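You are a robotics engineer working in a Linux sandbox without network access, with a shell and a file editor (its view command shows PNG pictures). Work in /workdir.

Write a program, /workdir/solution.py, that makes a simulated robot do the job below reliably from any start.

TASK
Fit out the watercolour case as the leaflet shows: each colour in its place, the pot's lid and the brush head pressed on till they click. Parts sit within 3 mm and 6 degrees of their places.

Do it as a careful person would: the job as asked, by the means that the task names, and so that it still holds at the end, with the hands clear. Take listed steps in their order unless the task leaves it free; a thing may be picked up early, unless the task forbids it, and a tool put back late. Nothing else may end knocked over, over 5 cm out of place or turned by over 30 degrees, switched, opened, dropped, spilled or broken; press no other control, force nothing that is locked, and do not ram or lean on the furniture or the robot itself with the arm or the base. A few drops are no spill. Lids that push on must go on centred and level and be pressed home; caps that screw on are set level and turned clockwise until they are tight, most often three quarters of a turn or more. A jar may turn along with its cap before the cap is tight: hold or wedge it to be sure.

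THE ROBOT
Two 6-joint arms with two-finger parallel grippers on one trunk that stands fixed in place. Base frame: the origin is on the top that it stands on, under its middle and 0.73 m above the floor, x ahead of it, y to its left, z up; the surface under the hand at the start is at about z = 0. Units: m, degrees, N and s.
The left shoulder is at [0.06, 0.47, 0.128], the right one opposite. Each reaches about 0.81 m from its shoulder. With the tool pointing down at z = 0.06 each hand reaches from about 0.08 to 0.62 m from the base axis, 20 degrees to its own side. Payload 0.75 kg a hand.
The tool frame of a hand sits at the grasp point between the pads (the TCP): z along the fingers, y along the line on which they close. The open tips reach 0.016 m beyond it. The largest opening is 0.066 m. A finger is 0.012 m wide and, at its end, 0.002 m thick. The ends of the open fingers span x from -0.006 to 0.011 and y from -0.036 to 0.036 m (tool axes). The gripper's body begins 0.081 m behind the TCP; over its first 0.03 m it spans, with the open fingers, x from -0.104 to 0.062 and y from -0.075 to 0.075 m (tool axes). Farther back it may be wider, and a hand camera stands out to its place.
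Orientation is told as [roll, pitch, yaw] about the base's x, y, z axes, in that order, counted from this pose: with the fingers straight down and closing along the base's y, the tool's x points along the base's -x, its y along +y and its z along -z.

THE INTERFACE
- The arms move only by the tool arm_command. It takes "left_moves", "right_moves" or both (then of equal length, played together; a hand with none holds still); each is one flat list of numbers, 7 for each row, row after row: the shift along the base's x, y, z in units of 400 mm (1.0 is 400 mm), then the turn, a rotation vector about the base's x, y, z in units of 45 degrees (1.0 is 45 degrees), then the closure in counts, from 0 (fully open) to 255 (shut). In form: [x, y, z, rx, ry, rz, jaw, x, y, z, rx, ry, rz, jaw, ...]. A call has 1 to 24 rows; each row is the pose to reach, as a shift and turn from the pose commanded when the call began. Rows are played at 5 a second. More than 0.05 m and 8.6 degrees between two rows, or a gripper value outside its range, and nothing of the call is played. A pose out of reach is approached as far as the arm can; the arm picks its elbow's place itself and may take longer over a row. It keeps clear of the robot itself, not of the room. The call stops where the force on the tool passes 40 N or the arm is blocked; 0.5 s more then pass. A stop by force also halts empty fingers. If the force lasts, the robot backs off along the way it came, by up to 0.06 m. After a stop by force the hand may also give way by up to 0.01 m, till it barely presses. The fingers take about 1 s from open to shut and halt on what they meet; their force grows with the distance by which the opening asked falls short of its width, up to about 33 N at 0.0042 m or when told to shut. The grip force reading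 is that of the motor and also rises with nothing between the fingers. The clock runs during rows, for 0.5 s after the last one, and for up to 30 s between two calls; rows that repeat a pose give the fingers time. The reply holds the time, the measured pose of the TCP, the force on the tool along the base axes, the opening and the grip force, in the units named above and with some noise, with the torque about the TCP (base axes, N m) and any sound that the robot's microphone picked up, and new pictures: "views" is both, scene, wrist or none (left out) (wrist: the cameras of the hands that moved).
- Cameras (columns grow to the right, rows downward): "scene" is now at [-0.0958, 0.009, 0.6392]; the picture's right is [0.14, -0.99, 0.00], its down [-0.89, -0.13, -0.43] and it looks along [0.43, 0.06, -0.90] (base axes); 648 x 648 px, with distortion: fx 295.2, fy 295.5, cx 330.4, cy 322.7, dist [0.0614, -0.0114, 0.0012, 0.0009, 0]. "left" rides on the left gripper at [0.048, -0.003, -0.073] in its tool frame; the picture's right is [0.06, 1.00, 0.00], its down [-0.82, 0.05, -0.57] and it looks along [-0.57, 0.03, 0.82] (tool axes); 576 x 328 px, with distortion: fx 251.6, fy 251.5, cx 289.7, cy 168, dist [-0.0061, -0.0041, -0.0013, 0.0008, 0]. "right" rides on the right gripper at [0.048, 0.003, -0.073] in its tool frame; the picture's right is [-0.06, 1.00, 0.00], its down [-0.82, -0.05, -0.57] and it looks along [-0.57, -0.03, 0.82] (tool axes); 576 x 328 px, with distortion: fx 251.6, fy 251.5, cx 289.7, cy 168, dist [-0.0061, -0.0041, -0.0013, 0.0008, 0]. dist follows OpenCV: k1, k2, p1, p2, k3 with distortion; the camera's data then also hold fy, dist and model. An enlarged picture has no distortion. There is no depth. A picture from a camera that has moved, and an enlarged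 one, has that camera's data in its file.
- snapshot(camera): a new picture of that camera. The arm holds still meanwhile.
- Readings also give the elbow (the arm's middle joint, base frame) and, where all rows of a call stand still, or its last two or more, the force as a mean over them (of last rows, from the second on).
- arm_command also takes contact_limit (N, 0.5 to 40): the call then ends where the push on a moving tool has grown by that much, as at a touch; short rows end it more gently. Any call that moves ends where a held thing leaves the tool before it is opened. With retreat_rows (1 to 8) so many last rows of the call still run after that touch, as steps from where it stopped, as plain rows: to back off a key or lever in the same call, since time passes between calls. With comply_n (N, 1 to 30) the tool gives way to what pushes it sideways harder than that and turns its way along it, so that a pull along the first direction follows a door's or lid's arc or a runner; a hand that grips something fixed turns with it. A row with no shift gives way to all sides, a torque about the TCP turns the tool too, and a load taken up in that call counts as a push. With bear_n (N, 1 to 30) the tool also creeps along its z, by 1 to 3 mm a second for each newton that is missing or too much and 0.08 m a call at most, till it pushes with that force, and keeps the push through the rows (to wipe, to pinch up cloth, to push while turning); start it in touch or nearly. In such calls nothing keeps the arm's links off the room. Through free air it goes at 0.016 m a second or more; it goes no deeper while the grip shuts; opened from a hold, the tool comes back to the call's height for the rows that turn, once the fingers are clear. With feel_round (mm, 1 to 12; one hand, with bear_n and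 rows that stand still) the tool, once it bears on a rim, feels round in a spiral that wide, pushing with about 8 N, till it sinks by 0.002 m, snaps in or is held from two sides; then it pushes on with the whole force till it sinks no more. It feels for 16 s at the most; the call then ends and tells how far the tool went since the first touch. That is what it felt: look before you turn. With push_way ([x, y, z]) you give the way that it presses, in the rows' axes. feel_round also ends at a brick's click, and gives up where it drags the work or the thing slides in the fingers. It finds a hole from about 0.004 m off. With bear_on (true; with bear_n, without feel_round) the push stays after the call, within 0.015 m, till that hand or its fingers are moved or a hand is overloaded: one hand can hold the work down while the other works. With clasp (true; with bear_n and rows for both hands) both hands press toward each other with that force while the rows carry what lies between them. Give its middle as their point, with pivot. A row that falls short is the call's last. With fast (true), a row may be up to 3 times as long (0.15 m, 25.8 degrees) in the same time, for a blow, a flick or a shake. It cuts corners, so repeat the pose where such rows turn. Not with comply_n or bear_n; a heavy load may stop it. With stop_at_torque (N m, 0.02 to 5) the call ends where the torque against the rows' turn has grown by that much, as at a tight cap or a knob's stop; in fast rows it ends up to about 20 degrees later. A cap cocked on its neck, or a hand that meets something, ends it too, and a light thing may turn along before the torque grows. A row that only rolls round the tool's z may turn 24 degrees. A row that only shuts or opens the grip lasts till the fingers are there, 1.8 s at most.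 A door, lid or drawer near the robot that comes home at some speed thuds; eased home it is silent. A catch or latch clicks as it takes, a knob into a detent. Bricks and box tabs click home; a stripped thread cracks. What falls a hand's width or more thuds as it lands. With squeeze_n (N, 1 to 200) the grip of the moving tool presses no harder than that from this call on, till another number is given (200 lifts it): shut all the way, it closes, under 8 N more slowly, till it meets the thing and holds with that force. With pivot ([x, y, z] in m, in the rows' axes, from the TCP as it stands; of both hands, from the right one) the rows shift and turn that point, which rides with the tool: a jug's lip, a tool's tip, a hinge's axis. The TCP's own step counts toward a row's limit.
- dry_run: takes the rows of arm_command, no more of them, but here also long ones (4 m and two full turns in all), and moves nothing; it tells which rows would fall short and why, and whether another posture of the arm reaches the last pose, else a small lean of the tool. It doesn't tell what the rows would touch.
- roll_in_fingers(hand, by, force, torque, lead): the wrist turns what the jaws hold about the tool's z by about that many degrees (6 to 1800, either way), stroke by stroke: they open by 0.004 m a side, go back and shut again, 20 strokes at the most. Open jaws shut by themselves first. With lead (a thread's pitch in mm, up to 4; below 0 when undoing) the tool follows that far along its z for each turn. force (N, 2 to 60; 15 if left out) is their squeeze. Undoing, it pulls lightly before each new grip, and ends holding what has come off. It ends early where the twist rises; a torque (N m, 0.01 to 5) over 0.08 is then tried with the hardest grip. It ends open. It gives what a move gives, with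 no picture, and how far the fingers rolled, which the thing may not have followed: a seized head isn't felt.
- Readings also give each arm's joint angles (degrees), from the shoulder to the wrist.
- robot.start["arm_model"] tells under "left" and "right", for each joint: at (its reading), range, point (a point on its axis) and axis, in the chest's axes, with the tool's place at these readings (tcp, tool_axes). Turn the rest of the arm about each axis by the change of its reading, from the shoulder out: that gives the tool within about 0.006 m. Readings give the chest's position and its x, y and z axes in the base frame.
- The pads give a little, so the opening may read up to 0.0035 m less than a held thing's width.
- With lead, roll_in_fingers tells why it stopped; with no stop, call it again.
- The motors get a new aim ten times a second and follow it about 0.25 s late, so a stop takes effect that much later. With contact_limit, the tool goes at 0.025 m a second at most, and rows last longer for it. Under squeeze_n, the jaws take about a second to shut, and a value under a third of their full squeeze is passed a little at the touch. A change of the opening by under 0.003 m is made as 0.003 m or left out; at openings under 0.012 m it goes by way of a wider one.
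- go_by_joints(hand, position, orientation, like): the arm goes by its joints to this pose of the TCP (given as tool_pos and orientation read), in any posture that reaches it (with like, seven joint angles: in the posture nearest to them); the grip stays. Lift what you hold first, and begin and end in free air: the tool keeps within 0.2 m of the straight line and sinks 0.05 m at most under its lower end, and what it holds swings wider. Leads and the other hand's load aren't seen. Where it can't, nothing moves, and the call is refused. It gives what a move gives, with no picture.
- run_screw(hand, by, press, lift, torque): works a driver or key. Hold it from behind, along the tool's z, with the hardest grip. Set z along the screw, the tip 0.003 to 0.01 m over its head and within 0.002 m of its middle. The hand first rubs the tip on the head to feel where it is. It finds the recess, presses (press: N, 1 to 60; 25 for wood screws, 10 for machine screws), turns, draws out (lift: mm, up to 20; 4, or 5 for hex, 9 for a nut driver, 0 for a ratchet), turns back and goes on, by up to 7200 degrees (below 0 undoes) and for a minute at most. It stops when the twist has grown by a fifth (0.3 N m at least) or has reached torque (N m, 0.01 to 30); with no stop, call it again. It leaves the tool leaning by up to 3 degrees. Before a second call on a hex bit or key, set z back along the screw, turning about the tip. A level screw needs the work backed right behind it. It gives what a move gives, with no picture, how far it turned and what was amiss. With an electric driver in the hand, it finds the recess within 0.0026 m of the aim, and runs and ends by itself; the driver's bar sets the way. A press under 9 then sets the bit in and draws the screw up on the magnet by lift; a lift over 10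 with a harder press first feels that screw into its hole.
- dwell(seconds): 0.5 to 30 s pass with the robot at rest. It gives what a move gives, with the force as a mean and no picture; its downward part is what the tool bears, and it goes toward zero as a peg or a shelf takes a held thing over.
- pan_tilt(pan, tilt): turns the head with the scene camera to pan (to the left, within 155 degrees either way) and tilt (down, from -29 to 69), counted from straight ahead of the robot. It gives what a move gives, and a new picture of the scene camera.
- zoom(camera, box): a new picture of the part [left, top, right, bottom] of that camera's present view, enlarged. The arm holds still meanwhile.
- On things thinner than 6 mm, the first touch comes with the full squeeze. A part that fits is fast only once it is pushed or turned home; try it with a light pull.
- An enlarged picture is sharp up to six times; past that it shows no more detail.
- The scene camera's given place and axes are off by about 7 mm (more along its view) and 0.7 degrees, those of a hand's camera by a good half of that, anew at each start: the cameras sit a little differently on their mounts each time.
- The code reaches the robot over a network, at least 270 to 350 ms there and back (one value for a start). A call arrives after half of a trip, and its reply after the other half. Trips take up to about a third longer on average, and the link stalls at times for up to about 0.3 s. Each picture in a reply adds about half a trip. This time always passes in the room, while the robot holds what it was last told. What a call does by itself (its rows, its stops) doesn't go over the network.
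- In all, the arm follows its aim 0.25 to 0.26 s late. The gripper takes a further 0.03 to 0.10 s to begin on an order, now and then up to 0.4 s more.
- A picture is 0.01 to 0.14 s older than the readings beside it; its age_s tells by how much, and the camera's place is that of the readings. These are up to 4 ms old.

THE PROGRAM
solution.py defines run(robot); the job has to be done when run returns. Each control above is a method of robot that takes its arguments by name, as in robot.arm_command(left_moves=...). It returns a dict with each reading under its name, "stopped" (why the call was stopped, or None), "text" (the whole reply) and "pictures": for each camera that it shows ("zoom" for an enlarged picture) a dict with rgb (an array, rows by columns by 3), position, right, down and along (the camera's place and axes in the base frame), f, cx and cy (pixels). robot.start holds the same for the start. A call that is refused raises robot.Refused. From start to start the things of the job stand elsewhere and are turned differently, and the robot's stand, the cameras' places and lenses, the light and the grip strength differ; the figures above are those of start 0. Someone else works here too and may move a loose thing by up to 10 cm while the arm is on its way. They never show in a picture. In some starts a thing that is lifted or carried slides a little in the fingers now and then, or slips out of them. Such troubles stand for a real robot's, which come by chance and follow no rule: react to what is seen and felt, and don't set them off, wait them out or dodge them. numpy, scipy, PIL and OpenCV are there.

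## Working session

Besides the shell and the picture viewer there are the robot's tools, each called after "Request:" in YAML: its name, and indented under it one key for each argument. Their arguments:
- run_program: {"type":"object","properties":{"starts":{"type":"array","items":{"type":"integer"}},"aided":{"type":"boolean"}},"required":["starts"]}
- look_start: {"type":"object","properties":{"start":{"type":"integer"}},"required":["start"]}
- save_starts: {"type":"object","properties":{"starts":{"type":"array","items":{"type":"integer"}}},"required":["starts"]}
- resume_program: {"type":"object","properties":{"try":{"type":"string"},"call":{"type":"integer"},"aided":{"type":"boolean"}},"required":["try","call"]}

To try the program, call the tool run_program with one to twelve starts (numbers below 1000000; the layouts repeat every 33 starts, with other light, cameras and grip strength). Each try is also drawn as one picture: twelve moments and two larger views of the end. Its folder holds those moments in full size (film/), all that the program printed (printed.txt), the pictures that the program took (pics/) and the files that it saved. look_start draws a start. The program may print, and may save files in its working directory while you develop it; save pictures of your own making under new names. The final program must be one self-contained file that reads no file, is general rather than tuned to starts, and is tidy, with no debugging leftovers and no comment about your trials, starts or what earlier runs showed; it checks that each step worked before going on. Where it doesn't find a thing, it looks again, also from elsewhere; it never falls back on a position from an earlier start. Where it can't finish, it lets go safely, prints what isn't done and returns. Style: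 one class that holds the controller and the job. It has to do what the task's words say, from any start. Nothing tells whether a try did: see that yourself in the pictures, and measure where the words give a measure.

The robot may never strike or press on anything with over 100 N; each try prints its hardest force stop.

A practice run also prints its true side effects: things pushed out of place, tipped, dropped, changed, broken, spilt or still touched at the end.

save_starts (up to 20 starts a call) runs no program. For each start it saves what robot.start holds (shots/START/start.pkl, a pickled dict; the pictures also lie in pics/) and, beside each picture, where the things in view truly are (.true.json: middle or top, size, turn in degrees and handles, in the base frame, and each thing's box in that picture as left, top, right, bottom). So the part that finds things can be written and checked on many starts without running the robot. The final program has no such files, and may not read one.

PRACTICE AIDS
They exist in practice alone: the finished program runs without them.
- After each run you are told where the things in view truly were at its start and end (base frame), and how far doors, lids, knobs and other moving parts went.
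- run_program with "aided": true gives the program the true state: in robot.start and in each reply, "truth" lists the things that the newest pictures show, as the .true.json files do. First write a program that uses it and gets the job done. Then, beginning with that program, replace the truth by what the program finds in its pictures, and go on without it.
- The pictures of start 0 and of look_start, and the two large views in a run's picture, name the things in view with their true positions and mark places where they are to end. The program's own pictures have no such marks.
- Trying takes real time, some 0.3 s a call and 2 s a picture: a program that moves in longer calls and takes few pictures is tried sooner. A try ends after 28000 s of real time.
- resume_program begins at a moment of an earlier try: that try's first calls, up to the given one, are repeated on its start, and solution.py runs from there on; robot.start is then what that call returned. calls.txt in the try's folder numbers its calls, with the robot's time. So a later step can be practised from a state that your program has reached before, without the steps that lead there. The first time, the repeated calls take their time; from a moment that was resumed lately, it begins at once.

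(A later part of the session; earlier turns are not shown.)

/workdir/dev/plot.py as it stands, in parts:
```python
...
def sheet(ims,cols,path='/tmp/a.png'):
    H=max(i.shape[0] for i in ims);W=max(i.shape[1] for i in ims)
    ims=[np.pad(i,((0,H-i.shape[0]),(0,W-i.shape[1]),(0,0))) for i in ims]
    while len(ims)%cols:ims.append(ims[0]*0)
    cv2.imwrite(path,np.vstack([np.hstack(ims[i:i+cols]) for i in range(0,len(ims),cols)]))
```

Request:
run_program:
  starts: [45,46,47,48,49,50,51,52]
  aided: true

```text
start 45: the program ran to its end; ended at 3049 s after 886 calls; force stops 0; side effects: none; picture: runs/040_start45/film.png
truly, at the start (base frame, m): pan carrier middle [0.475, -0.183, 0.018], turned -90.0 degrees; pan carrier middle [0.405, -0.183, 0.018], turned -90.0 degrees; yellow paint pan middle [0.286, 0.285, 0.019], turned -98.0 degrees; orange paint pan middle [0.497, 0.188, 0.019], turned -65.0 degrees; red paint pan middle [0.515, 0.252, 0.019], turned -152.0 degrees; pink paint pan middle [0.441, 0.258, 0.019], turned 146.0 degrees; purple paint pan middle [0.353, 0.53, 0.007], turned -102.0 degrees; blue paint pan middle [0.325, 0.479, 0.019], turned 24.0 degrees; teal paint pan middle [0.184, 0.307, 0.007], turned 17.0 degrees; green paint pan middle [0.181, 0.192, 0.007], turned -171.0 degrees; beige paint pan middle [0.494, 0.049, 0.019], turned 160.0 degrees; brown paint pan middle [0.538, 0.371, 0.007], turned -4.0 degrees; grey paint pan middle [0.369, 0.467, 0.019], turned -176.0 degrees; black paint pan middle [0.532, 0.487, 0.014], turned 68.0 degrees; mixing dish middle [0.568, -0.19, 0.009], turned 102.0 degrees; blotting block middle [0.261, -0.116, 0.023], turned 45.0 degrees
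truly, at the end (base frame, m): pan carrier middle [0.475, -0.183, 0.018], turned -90.0 degrees; pan carrier middle [0.405, -0.183, 0.018], turned -90.0 degrees; yellow paint pan middle [0.286, 0.285, 0.019], turned -98.0 degrees; orange paint pan middle [0.497, 0.188, 0.019], turned -65.0 degrees; red paint pan middle [0.515, 0.252, 0.019], turned -152.0 degrees; pink paint pan middle [0.441, 0.258, 0.019], turned 146.0 degrees; purple paint pan middle [0.353, 0.53, 0.007], turned -102.0 degrees; blue paint pan middle [0.325, 0.479, 0.019], turned 24.0 degrees; teal paint pan middle [0.184, 0.307, 0.007], turned 17.0 degrees; green paint pan middle [0.181, 0.192, 0.007], turned -171.0 degrees; beige paint pan middle [0.494, 0.049, 0.019], turned 160.0 degrees; brown paint pan middle [0.538, 0.371, 0.007], turned -4.0 degrees; grey paint pan middle [0.369, 0.467, 0.019], turned -176.0 degrees; black paint pan middle [0.532, 0.487, 0.014], turned 68.0 degrees; mixing dish middle [0.568, -0.19, 0.009], turned 102.0 degrees; blotting block middle [0.261, -0.116, 0.023], turned 45.0 degrees
Not done: far carrier, near carrier, yellow pan, orange pan, red pan, pink pan, purple pan, blue pan, teal pan, green pan, beige pan, brown pan, grey pan, black pan, dish, block, brush handle, brush head

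start 46: the program ran to its end; ended at 1546 s after 627 calls; force stops 0; side effects: none; picture: runs/040_start46/film.png
truly, at the start (base frame, m): pan carrier middle [0.538, -0.235, 0.016], turned -167.0 degrees; pan carrier middle [0.419, -0.213, 0.018], turned -90.0 degrees; yellow paint pan middle [0.443, 0.339, 0.019], turned -66.0 degrees; orange paint pan middle [0.233, 0.378, 0.019], turned -82.0 degrees; red paint pan middle [0.182, 0.297, 0.01], turned 169.0 degrees; pink paint pan middle [0.183, 0.412, 0.012], turned 66.0 degrees; purple paint pan middle [0.47, 0.392, 0.019], turned 71.0 degrees; blue paint pan middle [0.212, 0.162, 0.019], turned -148.0 degrees; teal paint pan middle [0.236, 0.431, 0.019], turned 85.0 degrees; green paint pan middle [0.328, 0.279, 0.019], turned -171.0 degrees; beige paint pan middle [0.407, 0.235, 0.019], turned -66.0 degrees; brown paint pan middle [0.525, 0.371, 0.016], turned 58.0 degrees; grey paint pan middle [0.527, 0.32, 0.015], turned 101.0 degrees; black paint pan middle [0.214, 0.475, 0.007], turned -73.0 degrees; mixing dish middle [0.178, -0.285, 0.015], turned 121.0 degrees; blotting block middle [0.314, -0.145, 0.023], turned -39.0 degrees
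truly, at the end (base frame, m): pan carrier middle [0.538, -0.235, 0.016], turned -167.0 degrees; pan carrier middle [0.419, -0.213, 0.018], turned -90.0 degrees; yellow paint pan middle [0.443, 0.339, 0.019], turned -66.0 degrees; orange paint pan middle [0.233, 0.378, 0.019], turned -82.0 degrees; red paint pan middle [0.182, 0.297, 0.01], turned 169.0 degrees; pink paint pan middle [0.181, 0.412, 0.012], turned 67.0 degrees; purple paint pan middle [0.47, 0.392, 0.019], turned 71.0 degrees; blue paint pan middle [0.212, 0.162, 0.019], turned -148.0 degrees; teal paint pan middle [0.236, 0.431, 0.019], turned 85.0 degrees; green paint pan middle [0.328, 0.279, 0.019], turned -171.0 degrees; beige paint pan middle [0.407, 0.235, 0.019], turned -66.0 degrees; brown paint pan middle [0.527, 0.372, 0.015], turned 55.0 degrees; grey paint pan middle [0.529, 0.321, 0.014], turned 96.0 degrees; black paint pan middle [0.214, 0.475, 0.007], turned -73.0 degrees; mixing dish middle [0.177, -0.285, 0.015], turned 122.0 degrees; blotting block middle [0.314, -0.145, 0.023], turned -39.0 degrees

start 47: the program ran to its end; ended at 1274 s after 559 calls; force stops 0; side effects: none; picture: runs/040_start47/film.png
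truly, at the start (base frame, m): pan carrier middle [0.551, -0.204, 0.015], turned -172.0 degrees; pan carrier middle [0.367, -0.224, 0.018], turned -178.0 degrees; yellow paint pan middle [0.158, 0.344, 0.007], turned -44.0 degrees; orange paint pan middle [0.201, 0.233, 0.019], turned 20.0 degrees; red paint pan middle [0.389, 0.524, 0.007], turned 84.0 degrees; pink paint pan middle [0.289, 0.512, 0.01], turned -94.0 degrees; purple paint pan middle [0.313, 0.254, 0.019], turned 35.0 degrees; blue paint pan middle [0.306, 0.448, 0.019], turned 145.0 degrees; teal paint pan middle [0.227, 0.151, 0.019], turned -4.0 degrees; green paint pan middle [0.23, 0.392, 0.019], turned 155.0 degrees; beige paint pan middle [0.509, 0.516, 0.007], turned -27.0 degrees; brown paint pan middle [0.332, 0.32, 0.019], turned -116.0 degrees; grey paint pan middle [0.466, 0.519, 0.007], turned 158.0 degrees; black paint pan middle [0.514, 0.272, 0.019], turned -41.0 degrees; mixing dish middle [0.212, -0.023, 0.021], turned 83.0 degrees; blotting block middle [0.194, 0.061, 0.021], turned 153.0 degrees
truly, at the end (base frame, m): pan carrier middle [0.551, -0.204, 0.015], turned -172.0 degrees; pan carrier middle [0.367, -0.224, 0.018], turned -178.0 degrees; yellow paint pan middle [0.158, 0.344, 0.007], turned -44.0 degrees; orange paint pan middle [0.201, 0.233, 0.019], turned 20.0 degrees; red paint pan middle [0.389, 0.524, 0.007], turned 84.0 degrees; pink paint pan middle [0.289, 0.512, 0.01], turned -94.0 degrees; purple paint pan middle [0.313, 0.254, 0.019], turned 35.0 degrees; blue paint pan middle [0.306, 0.448, 0.019], turned 145.0 degrees; teal paint pan middle [0.227, 0.151, 0.019], turned -4.0 degrees; green paint pan middle [0.23, 0.392, 0.019], turned 155.0 degrees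; beige paint pan middle [0.509, 0.516, 0.007], turned -27.0 degrees; brown paint pan middle [0.332, 0.32, 0.019], turned -116.0 degrees; grey paint pan middle [0.466, 0.519, 0.007], turned 158.0 degrees; black paint pan middle [0.514, 0.272, 0.019], turned -41.0 degrees; mixing dish middle [0.212, -0.023, 0.021], turned 83.0 degrees; blotting block middle [0.194, 0.061, 0.021], turned 153.0 degrees

start 48: the program ran to its end; ended at 781 s after 378 calls; force stops 0; side effects: none; picture: runs/040_start48/film.png
truly, at the start (base frame, m): pan carrier middle [0.475, -0.183, 0.018], turned -90.0 degrees; pan carrier middle [0.408, -0.243, 0.018], turned 95.0 degrees; yellow paint pan middle [0.157, 0.263, 0.007], turned -101.0 degrees; orange paint pan middle [0.38, 0.488, 0.019], turned -111.0 degrees; red paint pan middle [0.184, 0.367, 0.012], turned -83.0 degrees; pink paint pan middle [0.204, 0.509, 0.007], turned -57.0 degrees; purple paint pan middle [0.493, 0.344, 0.019], turned -69.0 degrees; blue paint pan middle [0.353, 0.257, 0.019], turned 16.0 degrees; teal paint pan middle [0.222, 0.207, 0.019], turned 68.0 degrees; green paint pan middle [0.208, 0.299, 0.019], turned 28.0 degrees; beige paint pan middle [0.35, 0.301, 0.019], turned -86.0 degrees; brown paint pan middle [0.273, 0.501, 0.014], turned -145.0 degrees; grey paint pan middle [0.555, 0.38, 0.007], turned -10.0 degrees; black paint pan middle [0.508, 0.261, 0.019], turned 9.0 degrees; mixing dish middle [0.171, -0.139, 0.009], turned 160.0 degrees; blotting block middle [0.334, -0.208, 0.023], turned -55.0 degrees
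truly, at the end (base frame, m): pan carrier middle [0.475, -0.183, 0.018], turned -90.0 degrees; pan carrier middle [0.408, -0.243, 0.018], turned 95.0 degrees; yellow paint pan middle [0.157, 0.263, 0.007], turned -101.0 degrees; orange paint pan middle [0.38, 0.488, 0.019], turned -111.0 degrees; red paint pan middle [0.184, 0.367, 0.012], turned -83.0 degrees; pink paint pan middle [0.204, 0.509, 0.007], turned -57.0 degrees; purple paint pan middle [0.493, 0.344, 0.019], turned -69.0 degrees; blue paint pan middle [0.353, 0.257, 0.019], turned 16.0 degrees; teal paint pan middle [0.222, 0.207, 0.019], turned 68.0 degrees; green paint pan middle [0.208, 0.299, 0.019], turned 28.0 degrees; beige paint pan middle [0.35, 0.301, 0.019], turned -86.0 degrees; brown paint pan middle [0.273, 0.502, 0.014], turned -144.0 degrees; grey paint pan middle [0.555, 0.38, 0.007], turned -10.0 degrees; black paint pan middle [0.508, 0.261, 0.019], turned 9.0 degrees; mixing dish middle [0.171, -0.139, 0.009], turned 160.0 degrees; blotting block middle [0.334, -0.208, 0.023], turned -55.0 degrees

start 49: the program ran to its end; ended at 934 s after 414 calls; force stops 0; side effects: none; picture: runs/040_start49/film.png
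truly, at the start (base frame, m): pan carrier middle [0.475, -0.133, 0.018], turned -90.0 degrees; pan carrier middle [0.41, -0.109, 0.018], turned 93.0 degrees; yellow paint pan middle [0.204, 0.191, 0.019], turned -167.0 degrees; orange paint pan middle [0.264, 0.319, 0.019], turned 87.0 degrees; red paint pan middle [0.348, 0.459, 0.019], turned 111.0 degrees; pink paint pan middle [0.416, 0.575, 0.007], turned 73.0 degrees; purple paint pan middle [0.181, 0.269, 0.007], turned -72.0 degrees; blue paint pan middle [0.48, 0.309, 0.019], turned -71.0 degrees; teal paint pan middle [0.496, 0.138, 0.019], turned 125.0 degrees; green paint pan middle [0.481, 0.565, 0.01], turned -142.0 degrees; beige paint pan middle [0.405, 0.298, 0.019], turned 57.0 degrees; brown paint pan middle [0.506, 0.392, 0.019], turned -131.0 degrees; grey paint pan middle [0.487, 0.234, 0.019], turned -36.0 degrees; black paint pan middle [0.402, 0.4, 0.019], turned 154.0 degrees; mixing dish middle [0.558, -0.188, 0.009], turned 67.0 degrees; blotting block middle [0.276, -0.179, 0.023], turned 99.0 degrees
truly, at the end (base frame, m): pan carrier middle [0.475, -0.133, 0.018], turned -90.0 degrees; pan carrier middle [0.41, -0.109, 0.018], turned 93.0 degrees; yellow paint pan middle [0.204, 0.191, 0.019], turned -167.0 degrees; orange paint pan middle [0.264, 0.319, 0.019], turned 87.0 degrees; red paint pan middle [0.348, 0.459, 0.019], turned 111.0 degrees; pink paint pan middle [0.416, 0.575, 0.007], turned 73.0 degrees; purple paint pan middle [0.181, 0.269, 0.007], turned -72.0 degrees; blue paint pan middle [0.48, 0.309, 0.019], turned -71.0 degrees; teal paint pan middle [0.496, 0.138, 0.019], turned 125.0 degrees; green paint pan middle [0.481, 0.565, 0.01], turned -142.0 degrees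; beige paint pan middle [0.405, 0.298, 0.019], turned 57.0 degrees; brown paint pan middle [0.506, 0.392, 0.019], turned -131.0 degrees; grey paint pan middle [0.487, 0.234, 0.019], turned -36.0 degrees; black paint pan middle [0.402, 0.4, 0.019], turned 154.0 degrees; mixing dish middle [0.558, -0.188, 0.009], turned 67.0 degrees; blotting block middle [0.276, -0.179, 0.023], turned 99.0 degrees

start 50: the program ran to its end; ended at 1115 s after 485 calls; force stops 0; side effects: none; picture: runs/040_start50/film.png
truly, at the start (base frame, m): pan carrier middle [0.603, -0.293, 0.006], turned -131.0 degrees; pan carrier middle [0.405, -0.233, 0.018], turned -90.0 degrees; yellow paint pan middle [0.207, 0.467, 0.007], turned -81.0 degrees; orange paint pan middle [0.383, 0.274, 0.019], turned -42.0 degrees; red paint pan middle [0.217, 0.117, 0.019], turned 77.0 degrees; pink paint pan middle [0.361, 0.339, 0.019], turned -67.0 degrees; purple paint pan middle [0.329, 0.265, 0.019], turned -155.0 degrees; blue paint pan middle [0.301, 0.472, 0.007], turned -139.0 degrees; teal paint pan middle [0.443, 0.495, 0.007], turned 147.0 degrees; green paint pan middle [0.346, 0.194, 0.019], turned -100.0 degrees; beige paint pan middle [0.496, 0.366, 0.019], turned -23.0 degrees; brown paint pan middle [0.509, 0.467, 0.007], turned -168.0 degrees; grey paint pan middle [0.501, 0.071, 0.019], turned -99.0 degrees; black paint pan middle [0.515, 0.228, 0.019], turned -110.0 degrees; mixing dish middle [0.309, -0.194, 0.021], turned -27.0 degrees; blotting block middle [0.195, -0.012, 0.022], turned -51.0 degrees
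truly, at the end (base frame, m): pan carrier middle [0.603, -0.293, 0.006], turned -131.0 degrees; pan carrier middle [0.405, -0.233, 0.018], turned -90.0 degrees; yellow paint pan middle [0.207, 0.467, 0.007], turned -81.0 degrees; orange paint pan middle [0.383, 0.274, 0.019], turned -42.0 degrees; red paint pan middle [0.217, 0.117, 0.019], turned 77.0 degrees; pink paint pan middle [0.361, 0.339, 0.019], turned -67.0 degrees; purple paint pan middle [0.329, 0.265, 0.019], turned -155.0 degrees; blue paint pan middle [0.301, 0.472, 0.007], turned -139.0 degrees; teal paint pan middle [0.443, 0.495, 0.007], turned 147.0 degrees; green paint pan middle [0.346, 0.194, 0.019], turned -100.0 degrees; beige paint pan middle [0.496, 0.366, 0.019], turned -23.0 degrees; brown paint pan middle [0.509, 0.467, 0.007], turned -168.0 degrees; grey paint pan middle [0.501, 0.071, 0.019], turned -99.0 degrees; black paint pan middle [0.515, 0.228, 0.019], turned -110.0 degrees; mixing dish middle [0.309, -0.194, 0.021], turned -27.0 degrees; blotting block middle [0.194, -0.012, 0.021], turned -51.0 degrees

start 51: the program ran to its end; ended at 815 s after 396 calls; force stops 0; side effects: none; picture: runs/040_start51/film.png
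truly, at the start (base frame, m): pan carrier middle [0.494, -0.25, 0.018], turned -70.0 degrees; pan carrier middle [0.4, -0.113, 0.018], turned 11.0 degrees; yellow paint pan middle [0.47, 0.526, 0.007], turned -18.0 degrees; orange paint pan middle [0.383, 0.514, 0.01], turned 89.0 degrees; red paint pan middle [0.486, 0.143, 0.019], turned -19.0 degrees; pink paint pan middle [0.324, 0.459, 0.019], turned 147.0 degrees; purple paint pan middle [0.244, 0.501, 0.014], turned -2.0 degrees; blue paint pan middle [0.251, 0.325, 0.019], turned -84.0 degrees; teal paint pan middle [0.479, 0.474, 0.019], turned -13.0 degrees; green paint pan middle [0.153, 0.145, 0.007], turned 103.0 degrees; beige paint pan middle [0.399, 0.331, 0.019], turned 36.0 degrees; brown paint pan middle [0.297, 0.343, 0.019], turned 84.0 degrees; grey paint pan middle [0.232, 0.215, 0.019], turned -166.0 degrees; black paint pan middle [0.493, 0.344, 0.019], turned 135.0 degrees; mixing dish middle [0.173, -0.28, 0.009], turned 108.0 degrees; blotting block middle [0.156, 0.063, 0.011], turned 168.0 degrees
truly, at the end (base frame, m): pan carrier middle [0.494, -0.25, 0.018], turned -70.0 degrees; pan carrier middle [0.4, -0.113, 0.018], turned 11.0 degrees; yellow paint pan middle [0.47, 0.526, 0.007], turned -18.0 degrees; orange paint pan middle [0.383, 0.514, 0.01], turned 89.0 degrees; red paint pan middle [0.486, 0.143, 0.019], turned -19.0 degrees; pink paint pan middle [0.324, 0.459, 0.019], turned 147.0 degrees; purple paint pan middle [0.244, 0.501, 0.014], turned -1.0 degrees; blue paint pan middle [0.251, 0.325, 0.019], turned -84.0 degrees; teal paint pan middle [0.479, 0.474, 0.019], turned -13.0 degrees; green paint pan middle [0.153, 0.145, 0.007], turned 103.0 degrees; beige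 paint pan middle [0.399, 0.331, 0.019], turned 36.0 degrees; brown paint pan middle [0.297, 0.343, 0.019], turned 84.0 degrees; grey paint pan middle [0.232, 0.215, 0.019], turned -166.0 degrees; black paint pan middle [0.493, 0.344, 0.019], turned 135.0 degrees; mixing dish middle [0.173, -0.28, 0.009], turned 108.0 degrees; blotting block middle [0.156, 0.063, 0.011], turned 168.0 degrees

start 52: the program ran to its end; ended at 828 s after 415 calls; force stops 0; side effects: none; picture: runs/040_start52/film.png
truly, at the start (base frame, m): pan carrier middle [0.555, -0.266, 0.014], turned -31.0 degrees; pan carrier middle [0.405, -0.233, 0.018], turned -90.0 degrees; yellow paint pan middle [0.504, 0.059, 0.019], turned 116.0 degrees; orange paint pan middle [0.557, 0.292, 0.007], turned 47.0 degrees; red paint pan middle [0.154, 0.23, 0.007], turned -64.0 degrees; pink paint pan middle [0.204, 0.215, 0.019], turned 112.0 degrees; purple paint pan middle [0.296, 0.428, 0.019], turned 89.0 degrees; blue paint pan middle [0.236, 0.487, 0.007], turned 131.0 degrees; teal paint pan middle [0.269, 0.379, 0.019], turned 115.0 degrees; green paint pan middle [0.203, 0.171, 0.019], turned -62.0 degrees; beige paint pan middle [0.237, 0.082, 0.019], turned 5.0 degrees; brown paint pan middle [0.492, 0.284, 0.019], turned 8.0 degrees; grey paint pan middle [0.328, 0.472, 0.007], turned -124.0 degrees; black paint pan middle [0.216, 0.409, 0.019], turned 114.0 degrees; mixing dish middle [0.168, -0.073, 0.009], turned -168.0 degrees; blotting block middle [0.257, -0.208, 0.023], turned -4.0 degrees
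truly, at the end (base frame, m): pan carrier middle [0.556, -0.266, 0.014], turned -31.0 degrees; pan carrier middle [0.405, -0.233, 0.018], turned -90.0 degrees; yellow paint pan middle [0.504, 0.059, 0.019], turned 116.0 degrees; orange paint pan middle [0.557, 0.292, 0.007], turned 47.0 degrees; red paint pan middle [0.154, 0.23, 0.007], turned -64.0 degrees; pink paint pan middle [0.204, 0.215, 0.019], turned 112.0 degrees; purple paint pan middle [0.296, 0.428, 0.019], turned 89.0 degrees; blue paint pan middle [0.236, 0.487, 0.007], turned 131.0 degrees; teal paint pan middle [0.269, 0.379, 0.019], turned 115.0 degrees; green paint pan middle [0.203, 0.171, 0.019], turned -62.0 degrees; beige paint pan middle [0.237, 0.082, 0.019], turned 5.0 degrees; brown paint pan middle [0.492, 0.284, 0.019], turned 8.0 degrees; grey paint pan middle [0.328, 0.472, 0.007], turned -124.0 degrees; black paint pan middle [0.216, 0.409, 0.019], turned 114.0 degrees; mixing dish middle [0.168, -0.073, 0.009], turned -168.0 degrees; blotting block middle [0.257, -0.208, 0.023], turned -4.0 degrees
```

```bash
cd /workdir; for r in runs/040_start*; do echo == $r; grep -hE "TROUBLE|EXC|END|CHECK.*False|HEARD|== plan" $r/log.txt | sed -E 's/== plan //; s/TROUBLE //; s/ +/ /g' | awk '{$2="";print}' | cut -c1-110 | uniq -f1 | grep -vE "^[0-9]+ +(pot|lid) (right|left)" | head -40 | tr '\n' '|'; echo; done
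```

```text
== runs/040_start45
27  DROP emulated|46  DROP emulated|52  HEARD snap|54  brush handle right final 2.14 lean [22. 22.] [ 340. -291. 52.] [325. -16. 61.]|55  DROP emulated|56  the fingers can't get at the brush handle|62  brush handle right final 9.11 lean [10. 60.] [ 429. -100. 33.] [325. -16. 61.]|63  brush handle right final 4.76 lean [21. 22.] [ 409. -113. 53.] [325. -16. 61.]|64  the handle is not where it was|65  the fingers can't get at the brush handle|69  brush handle right final 11.39 lean [30. 60.] [ 345. -220. 18.] [325. -16. 61.]|70  brush handle right stage 16.11 lean [3. 0.] [ 342. -233. 17.] [ 269. -192. 18.]|71  brush handle right final 13.04 lean [26. 60.] [ 344. -215. 27.] [325. -16. 61.]|72  brush handle right stage 14.91 lean [ 9. 15.] [ 343. -230. 26.] [ 323. -215. 18.]|73  brush handle right final 7.06 lean [21. 22.] [ 345. -216. 53.] [325. -16. 61.]|74  brush handle right final 14.28 lean [30. 60.] [ 342. -219. 17.] [325. -16. 61.]|75  brush handle right stage 16.76 lean [10. 15.] [ 343. -229. 26.] [ 318. -180. 18.]|76  brush handle right final 4.56 lean [22. 22.] [ 345. -202. 53.] [325. -16. 61.]|77  brush handle right final 14.31 lean [37. 52.] [ 342. -219. 17.] [325. -16. 61.]|78  brush handle right stage 16.36 lean [16. 15.] [ 342. -233. 17.] [ 307. -202. 18.]|79  brush handle right stage 17.30 lean [9. 8.] [ 345. -221. 18.] [ 317. -199. 18.]|80  brush handle right final 12.51 lean [30. 60.] [ 343. -218. 17.] [325. -16. 61.]|81  the handle is not where it was|82  the fingers can't get at the brush handle|88  brush handle right stage 17.43 lean [15. 15.] [ 345. -231. 18.] [ 300. -211. 18.]|89  brush handle right stage 17.03 lean [8. 8.] [ 343. -219. 17.] [ 253. -203. 18.]|90  brush handle right final 4.52 lean [22. 22.] [ 347. -223.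 53.] [325. -16. 61.]|91  brush handle right final 16.77 lean [30. 60.] [ 342. -219. 17.] [325. -16. 61.]|92  brush handle right stage 17.16 lean [4. 0.] [ 342. -234. 17.] [ 287. -206. 18.]|93  brush handle right final 5.33 lean [21. 22.] [ 345. -210. 53.] [325. -16. 61.]|94  brush handle right final 16.41 lean [30. 60.] [ 346. -223. 18.] [325. -16. 61.]|95  brush handle right final 6.37 lean [30. 30.] [ 343. -219. 52.] [325. -16. 61.]|96  brush handle right stage 16.64 lean [15. 15.] [ 343. -225. 17.] [ 305. -206. 18.]|97  brush handle right final 13.10 lean [32. 60.] [ 343. -216. 23.] [325. -16. 61.]|98  brush handle right stage 17.00 lean [2. 0.] [ 342. -233. 17.] [ 278. -192. 18.]|99  brush handle right final 7.46 lean [22. 22.] [ 344. -213. 53.] [325. -16. 61.]|100  brush handle right stage 16.10 lean [8. 8.] [ 342. -220. 17.] [ 348. -156. 18.]|101  the handle is not where it was|103  END real 3774 cpu 2080 ['brush handle', 'brush head']|
== runs/040_start46
19  DROP emulated|32  DROP emulated|39  HEARD snap|41  brush handle right final 2.13 lean [22. 22.] [ 337. -331. 52.] [319. -53. 61.]|42  DROP emulated|45  brush handle right stage 12.90 lean [0. 0.] [ 333. -270. 18.] [ 288. -217. 18.]|46  brush handle right final 1.98 lean [22. 22.] [ 333. -262. 53.] [319. -53. 61.]|47  brush handle right final 9.23 lean [30. 60.] [ 330. -257. 17.] [319. -53. 61.]|48  brush handle right stage 14.51 lean [7. 0.] [ 331. -271. 17.] [ 317. -223. 18.]|49  brush handle right final 10.57 lean [30. 60.] [ 330. -256. 17.] [319. -53. 61.]|50  brush handle right stage 15.69 lean [8. 8.] [ 331. -271. 17.] [ 264. -248. 18.]|51  brush handle right final 6.61 lean [22. 22.] [ 324. -265. 53.] [319. -53. 61.]|52  brush handle right final 13.44 lean [30. 60.] [ 330. -264. 17.] [319. -53. 61.]|71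  the brush handle sits badly in the hand|74  brush handle right final 7.50 lean [37. 37.] [ 225. -101. 52.] [320. -53. 61.]|87  brush head right final 3.36 lean [23. 22.] [ 253. -328. 41.] [320. -53. 119.]|88  DROP emulated|100  brush head right final 3.19 lean [23. 22.] [ 263. -285. 41.] [320. -53. 119.]|105  HEARD snap|109  EXC 'done'|109  END real 1912 cpu 513 []|
== runs/040_start47
25  DROP emulated|42  DROP emulated|55  HEARD snap|57  brush handle right final 2.12 lean [22. 22.] [ 332. -281. 52.] [320. -6. 61.]|58  DROP emulated|65  brush handle right stage 14.48 lean [8. 8.] [ 279. -252. 18.] [ 311. -106. 18.]|67  brush handle right final 8.42 lean [30. 60.] [ 312. -104. 18.] [320. -6. 61.]|76  brush head right final 3.29 lean [23. 22.] [ 251. -280. 41.] [320. -6. 119.]|77  DROP emulated|86  brush head right final 3.12 lean [22. 22.] [ 260. -242. 41.] [320. -6. 119.]|95  HEARD snap|99  EXC 'done'|99  END real 1530 cpu 352 []|
== runs/040_start48
18  DROP emulated|30  DROP emulated|36  HEARD snap|38  brush handle right final 2.13 lean [22. 22.] [ 340. -286. 52.] [319. -9. 61.]|39  DROP emulated|40  brush handle right final 2.12 lean [22. 22.] [ 348. -275. 53.] [319. -9. 61.]|41  brush handle right final 2.01 lean [21. 22.] [ 334. -265. 53.] [319. -9. 61.]|50  brush head right final 3.25 lean [23. 22.] [ 256. -283. 41.] [319. -9. 119.]|51  DROP emulated|51  brush head right final 3.20 lean [22. 22.] [ 259. -269. 41.] [319. -9. 119.]|56  HEARD snap|60  EXC 'done'|60  END real 1107 cpu 210 []|
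== runs/040_start49
19  DROP emulated|34  DROP emulated|41  HEARD snap|43  brush handle right final 2.19 lean [22. 22.] [ 336. -238. 52.] [322. 36. 61.]|44  DROP emulated|46  brush handle right final 2.15 lean [22. 22.] [ 336. -211. 52.] [322. 36. 61.]|55  brush head right final 3.24 lean [23. 22.] [ 255. -238. 41.] [322. 36. 119.]|56  DROP emulated|58  brush head right final 3.70 lean [22. 22.] [ 261. -218. 41.] [322. 36. 119.]|63  HEARD snap|67  EXC 'done'|67  END real 1345 cpu 301 []|
== runs/040_start50
17  DROP emulated|29  DROP emulated|41  the lid is not where it was|54  the lid is not where it was|60  HEARD snap|62  brush handle right final 2.13 lean [23. 22.] [ 346. -336. 52.] [324. -57. 61.]|63  brush handle right final 2.13 lean [22. 22.] [ 341. -329. 52.] [324. -57. 61.]|64  DROP emulated|64  brush handle right final 2.08 lean [22. 22.] [ 337. -298. 52.] [324. -57. 61.]|73  brush head right final 3.37 lean [23. 22.] [ 260. -332. 41.] [324. -57. 119.]|74  DROP emulated|74  brush head right final 3.21 lean [23. 22.] [ 268. -294. 41.] [324. -57. 119.]|79  HEARD snap|83  EXC 'done'|83  END real 1355 cpu 312 []|
== runs/040_start51
18  DROP emulated|29  DROP emulated|35  HEARD snap|37  brush handle right final 2.13 lean [23. 22.] [ 333. -288. 52.] [316. -11. 61.]|38  DROP emulated|39  brush handle right final 2.09 lean [22. 22.] [ 326. -250. 52.] [316. -11. 61.]|48  brush head right final 3.22 lean [23. 22.] [ 250. -285. 41.] [316. -11. 119.]|49  DROP emulated|50  brush head right final 3.16 lean [23. 22.] [ 252. -263. 41.] [316. -11. 119.]|55  HEARD snap|59  EXC 'done'|59  END real 1181 cpu 230 []|
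== runs/040_start52
18  DROP emulated|29  DROP emulated|35  HEARD snap|37  brush handle right final 1.33 lean [ 3. 22.] [ 348. -349. 52.] [317. -63. 61.]|38  brush handle right final 2.13 lean [22. 22.] [ 333. -336. 52.] [317. -63. 61.]|39  DROP emulated|40  brush handle right final 2.08 lean [22. 22.] [ 331. -306. 52.] [317. -63. 61.]|49  brush head right final 3.41 lean [23. 22.] [ 253. -338. 41.] [317. -63. 119.]|50  DROP emulated|51  brush head right final 3.32 lean [22. 22.] [ 256. -324. 41.] [317. -63. 119.]|56  HEARD snap|60  EXC 'done'|60  END real 1171 cpu 227 []|
```

```bash
cd /workdir/dev; python3 - <<'P'
import cv2,sys,glob
from plot import sheet
F=[f'040_start45/dbg/{n:03d}' for n in (56,57,60,62,63,64,69,70,71,72,73,74,75,76)]+[f'040_start46/dbg/{n:03d}' for n in (46,47,48,49,50,51,52,53)]
F=sum([glob.glob('/workdir/runs/'+f+'_*.png') for f in F],[])
sheet([cv2.resize(cv2.imread(f),None,fx=.65,fy=.65,interpolation=cv2.INTER_AREA) for f in F],5)
P
awk '$1>=55 && $1<=70' ../runs/040_start45/log.txt | grep -E "survey|inspect|refind" | cut -c1-170
```

```text
55 657s refind 0.73 [ 0.   2.7 -0.5 -0.2 -0.3  0. ]
56 749s inspect [195.75 301.63   6.79] [('pan', 0.77, array([194.97, 301.58,   7.15]), np.float64(1.0))]
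56 749s survey [('lid', 0.66), ('pan', 0.66), ('pan', 0.61), ('handle', 0.51)] missing []
57 850s inspect [194.97 301.58   7.15] [('pan', 0.74, array([195.56, 301.47,   6.85]), np.float64(1.0))]
57 850s survey [('lid', 0.66), ('pan', 0.65), ('pan', 0.64), ('pan', 0.63), ('handle', 0.5)] missing []
58 949s inspect [195.56 301.47   6.85] [('pan', 0.77, array([195.67, 301.45,   6.99]), np.float64(1.0))]
58 949s survey [('lid', 0.66), ('pan', 0.65), ('pan', 0.65), ('pan', 0.61), ('handle', 0.52)] missing []
60 1059s inspect [568.04  46.93  10.11] []
61 1070s inspect [505.25  32.9   52.48] [('handle', 0.48, array([ 428.63, -100.05,   33.14]), np.float64(0.39))]
61 1070s inspect [505.39  42.75  19.06] [('pan', 0.74, array([504.99,  43.06,  19.64]), np.float64(1.0)), ('handle', 0.48, array([ 428.63, -100.05,   33.14]), np.float64(
62 1082s inspect [195.67 301.45   6.99] [('pan', 0.76, array([195.55, 301.6 ,   7.04]), np.float64(1.0))]
62 1082s survey [('lid', 0.66), ('pan', 0.65), ('handle', 0.48)] missing []
63 1125s refind 0.37 [-20.  -12.7  19.5  57.9 -31.9   1.3]
64 1132s refind 0.07 [0. 0. 0. 0. 0. 0.]
65 1195s inspect [195.55 301.6    7.04] [('pan', 0.76, array([195.32, 301.53,   7.2 ]), np.float64(1.0))]
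65 1195s survey [('lid', 0.66), ('pan', 0.65), ('pan', 0.61), ('handle', 0.5)] missing []
66 1293s inspect [195.32 301.53   7.2 ] [('pan', 0.77, array([194.86, 301.56,   7.09]), np.float64(1.0))]
66 1293s survey [('lid', 0.66), ('pan', 0.65), ('pan', 0.65), ('handle', 0.45)] missing []
67 1395s inspect [194.86 301.56   7.09] [('pan', 0.78, array([195.41, 301.39,   7.15]), np.float64(1.0))]
67 1395s survey [('lid', 0.66), ('pan', 0.65), ('pan', 0.65), ('pan', 0.64), ('handle', 0.53)] missing []
67 1437s inspect [-8.01 36.71 40.51] []
68 1496s inspect [195.41 301.39   7.15] [('pan', 0.75, array([195.32, 301.54,   7.3 ]), np.float64(1.0))]
68 1496s inspect [25.5 36.5 40.5] []
68 1496s inspect [-10.43  35.72  40.51] []
69 1516s inspect [ 342.58 -221.12   17.74] [('handle', 0.53, array([ 345.46, -220.04,   18.02]), np.float64(-0.0))]
69 1516s survey [('lid', 0.66), ('pan', 0.65), ('pan', 0.65), ('pan', 0.64), ('handle', 0.53)] missing []
70 1552s refind 0.50 [ -3.5 -13.1  -0.8 -19.6   0.7 178.7]
```

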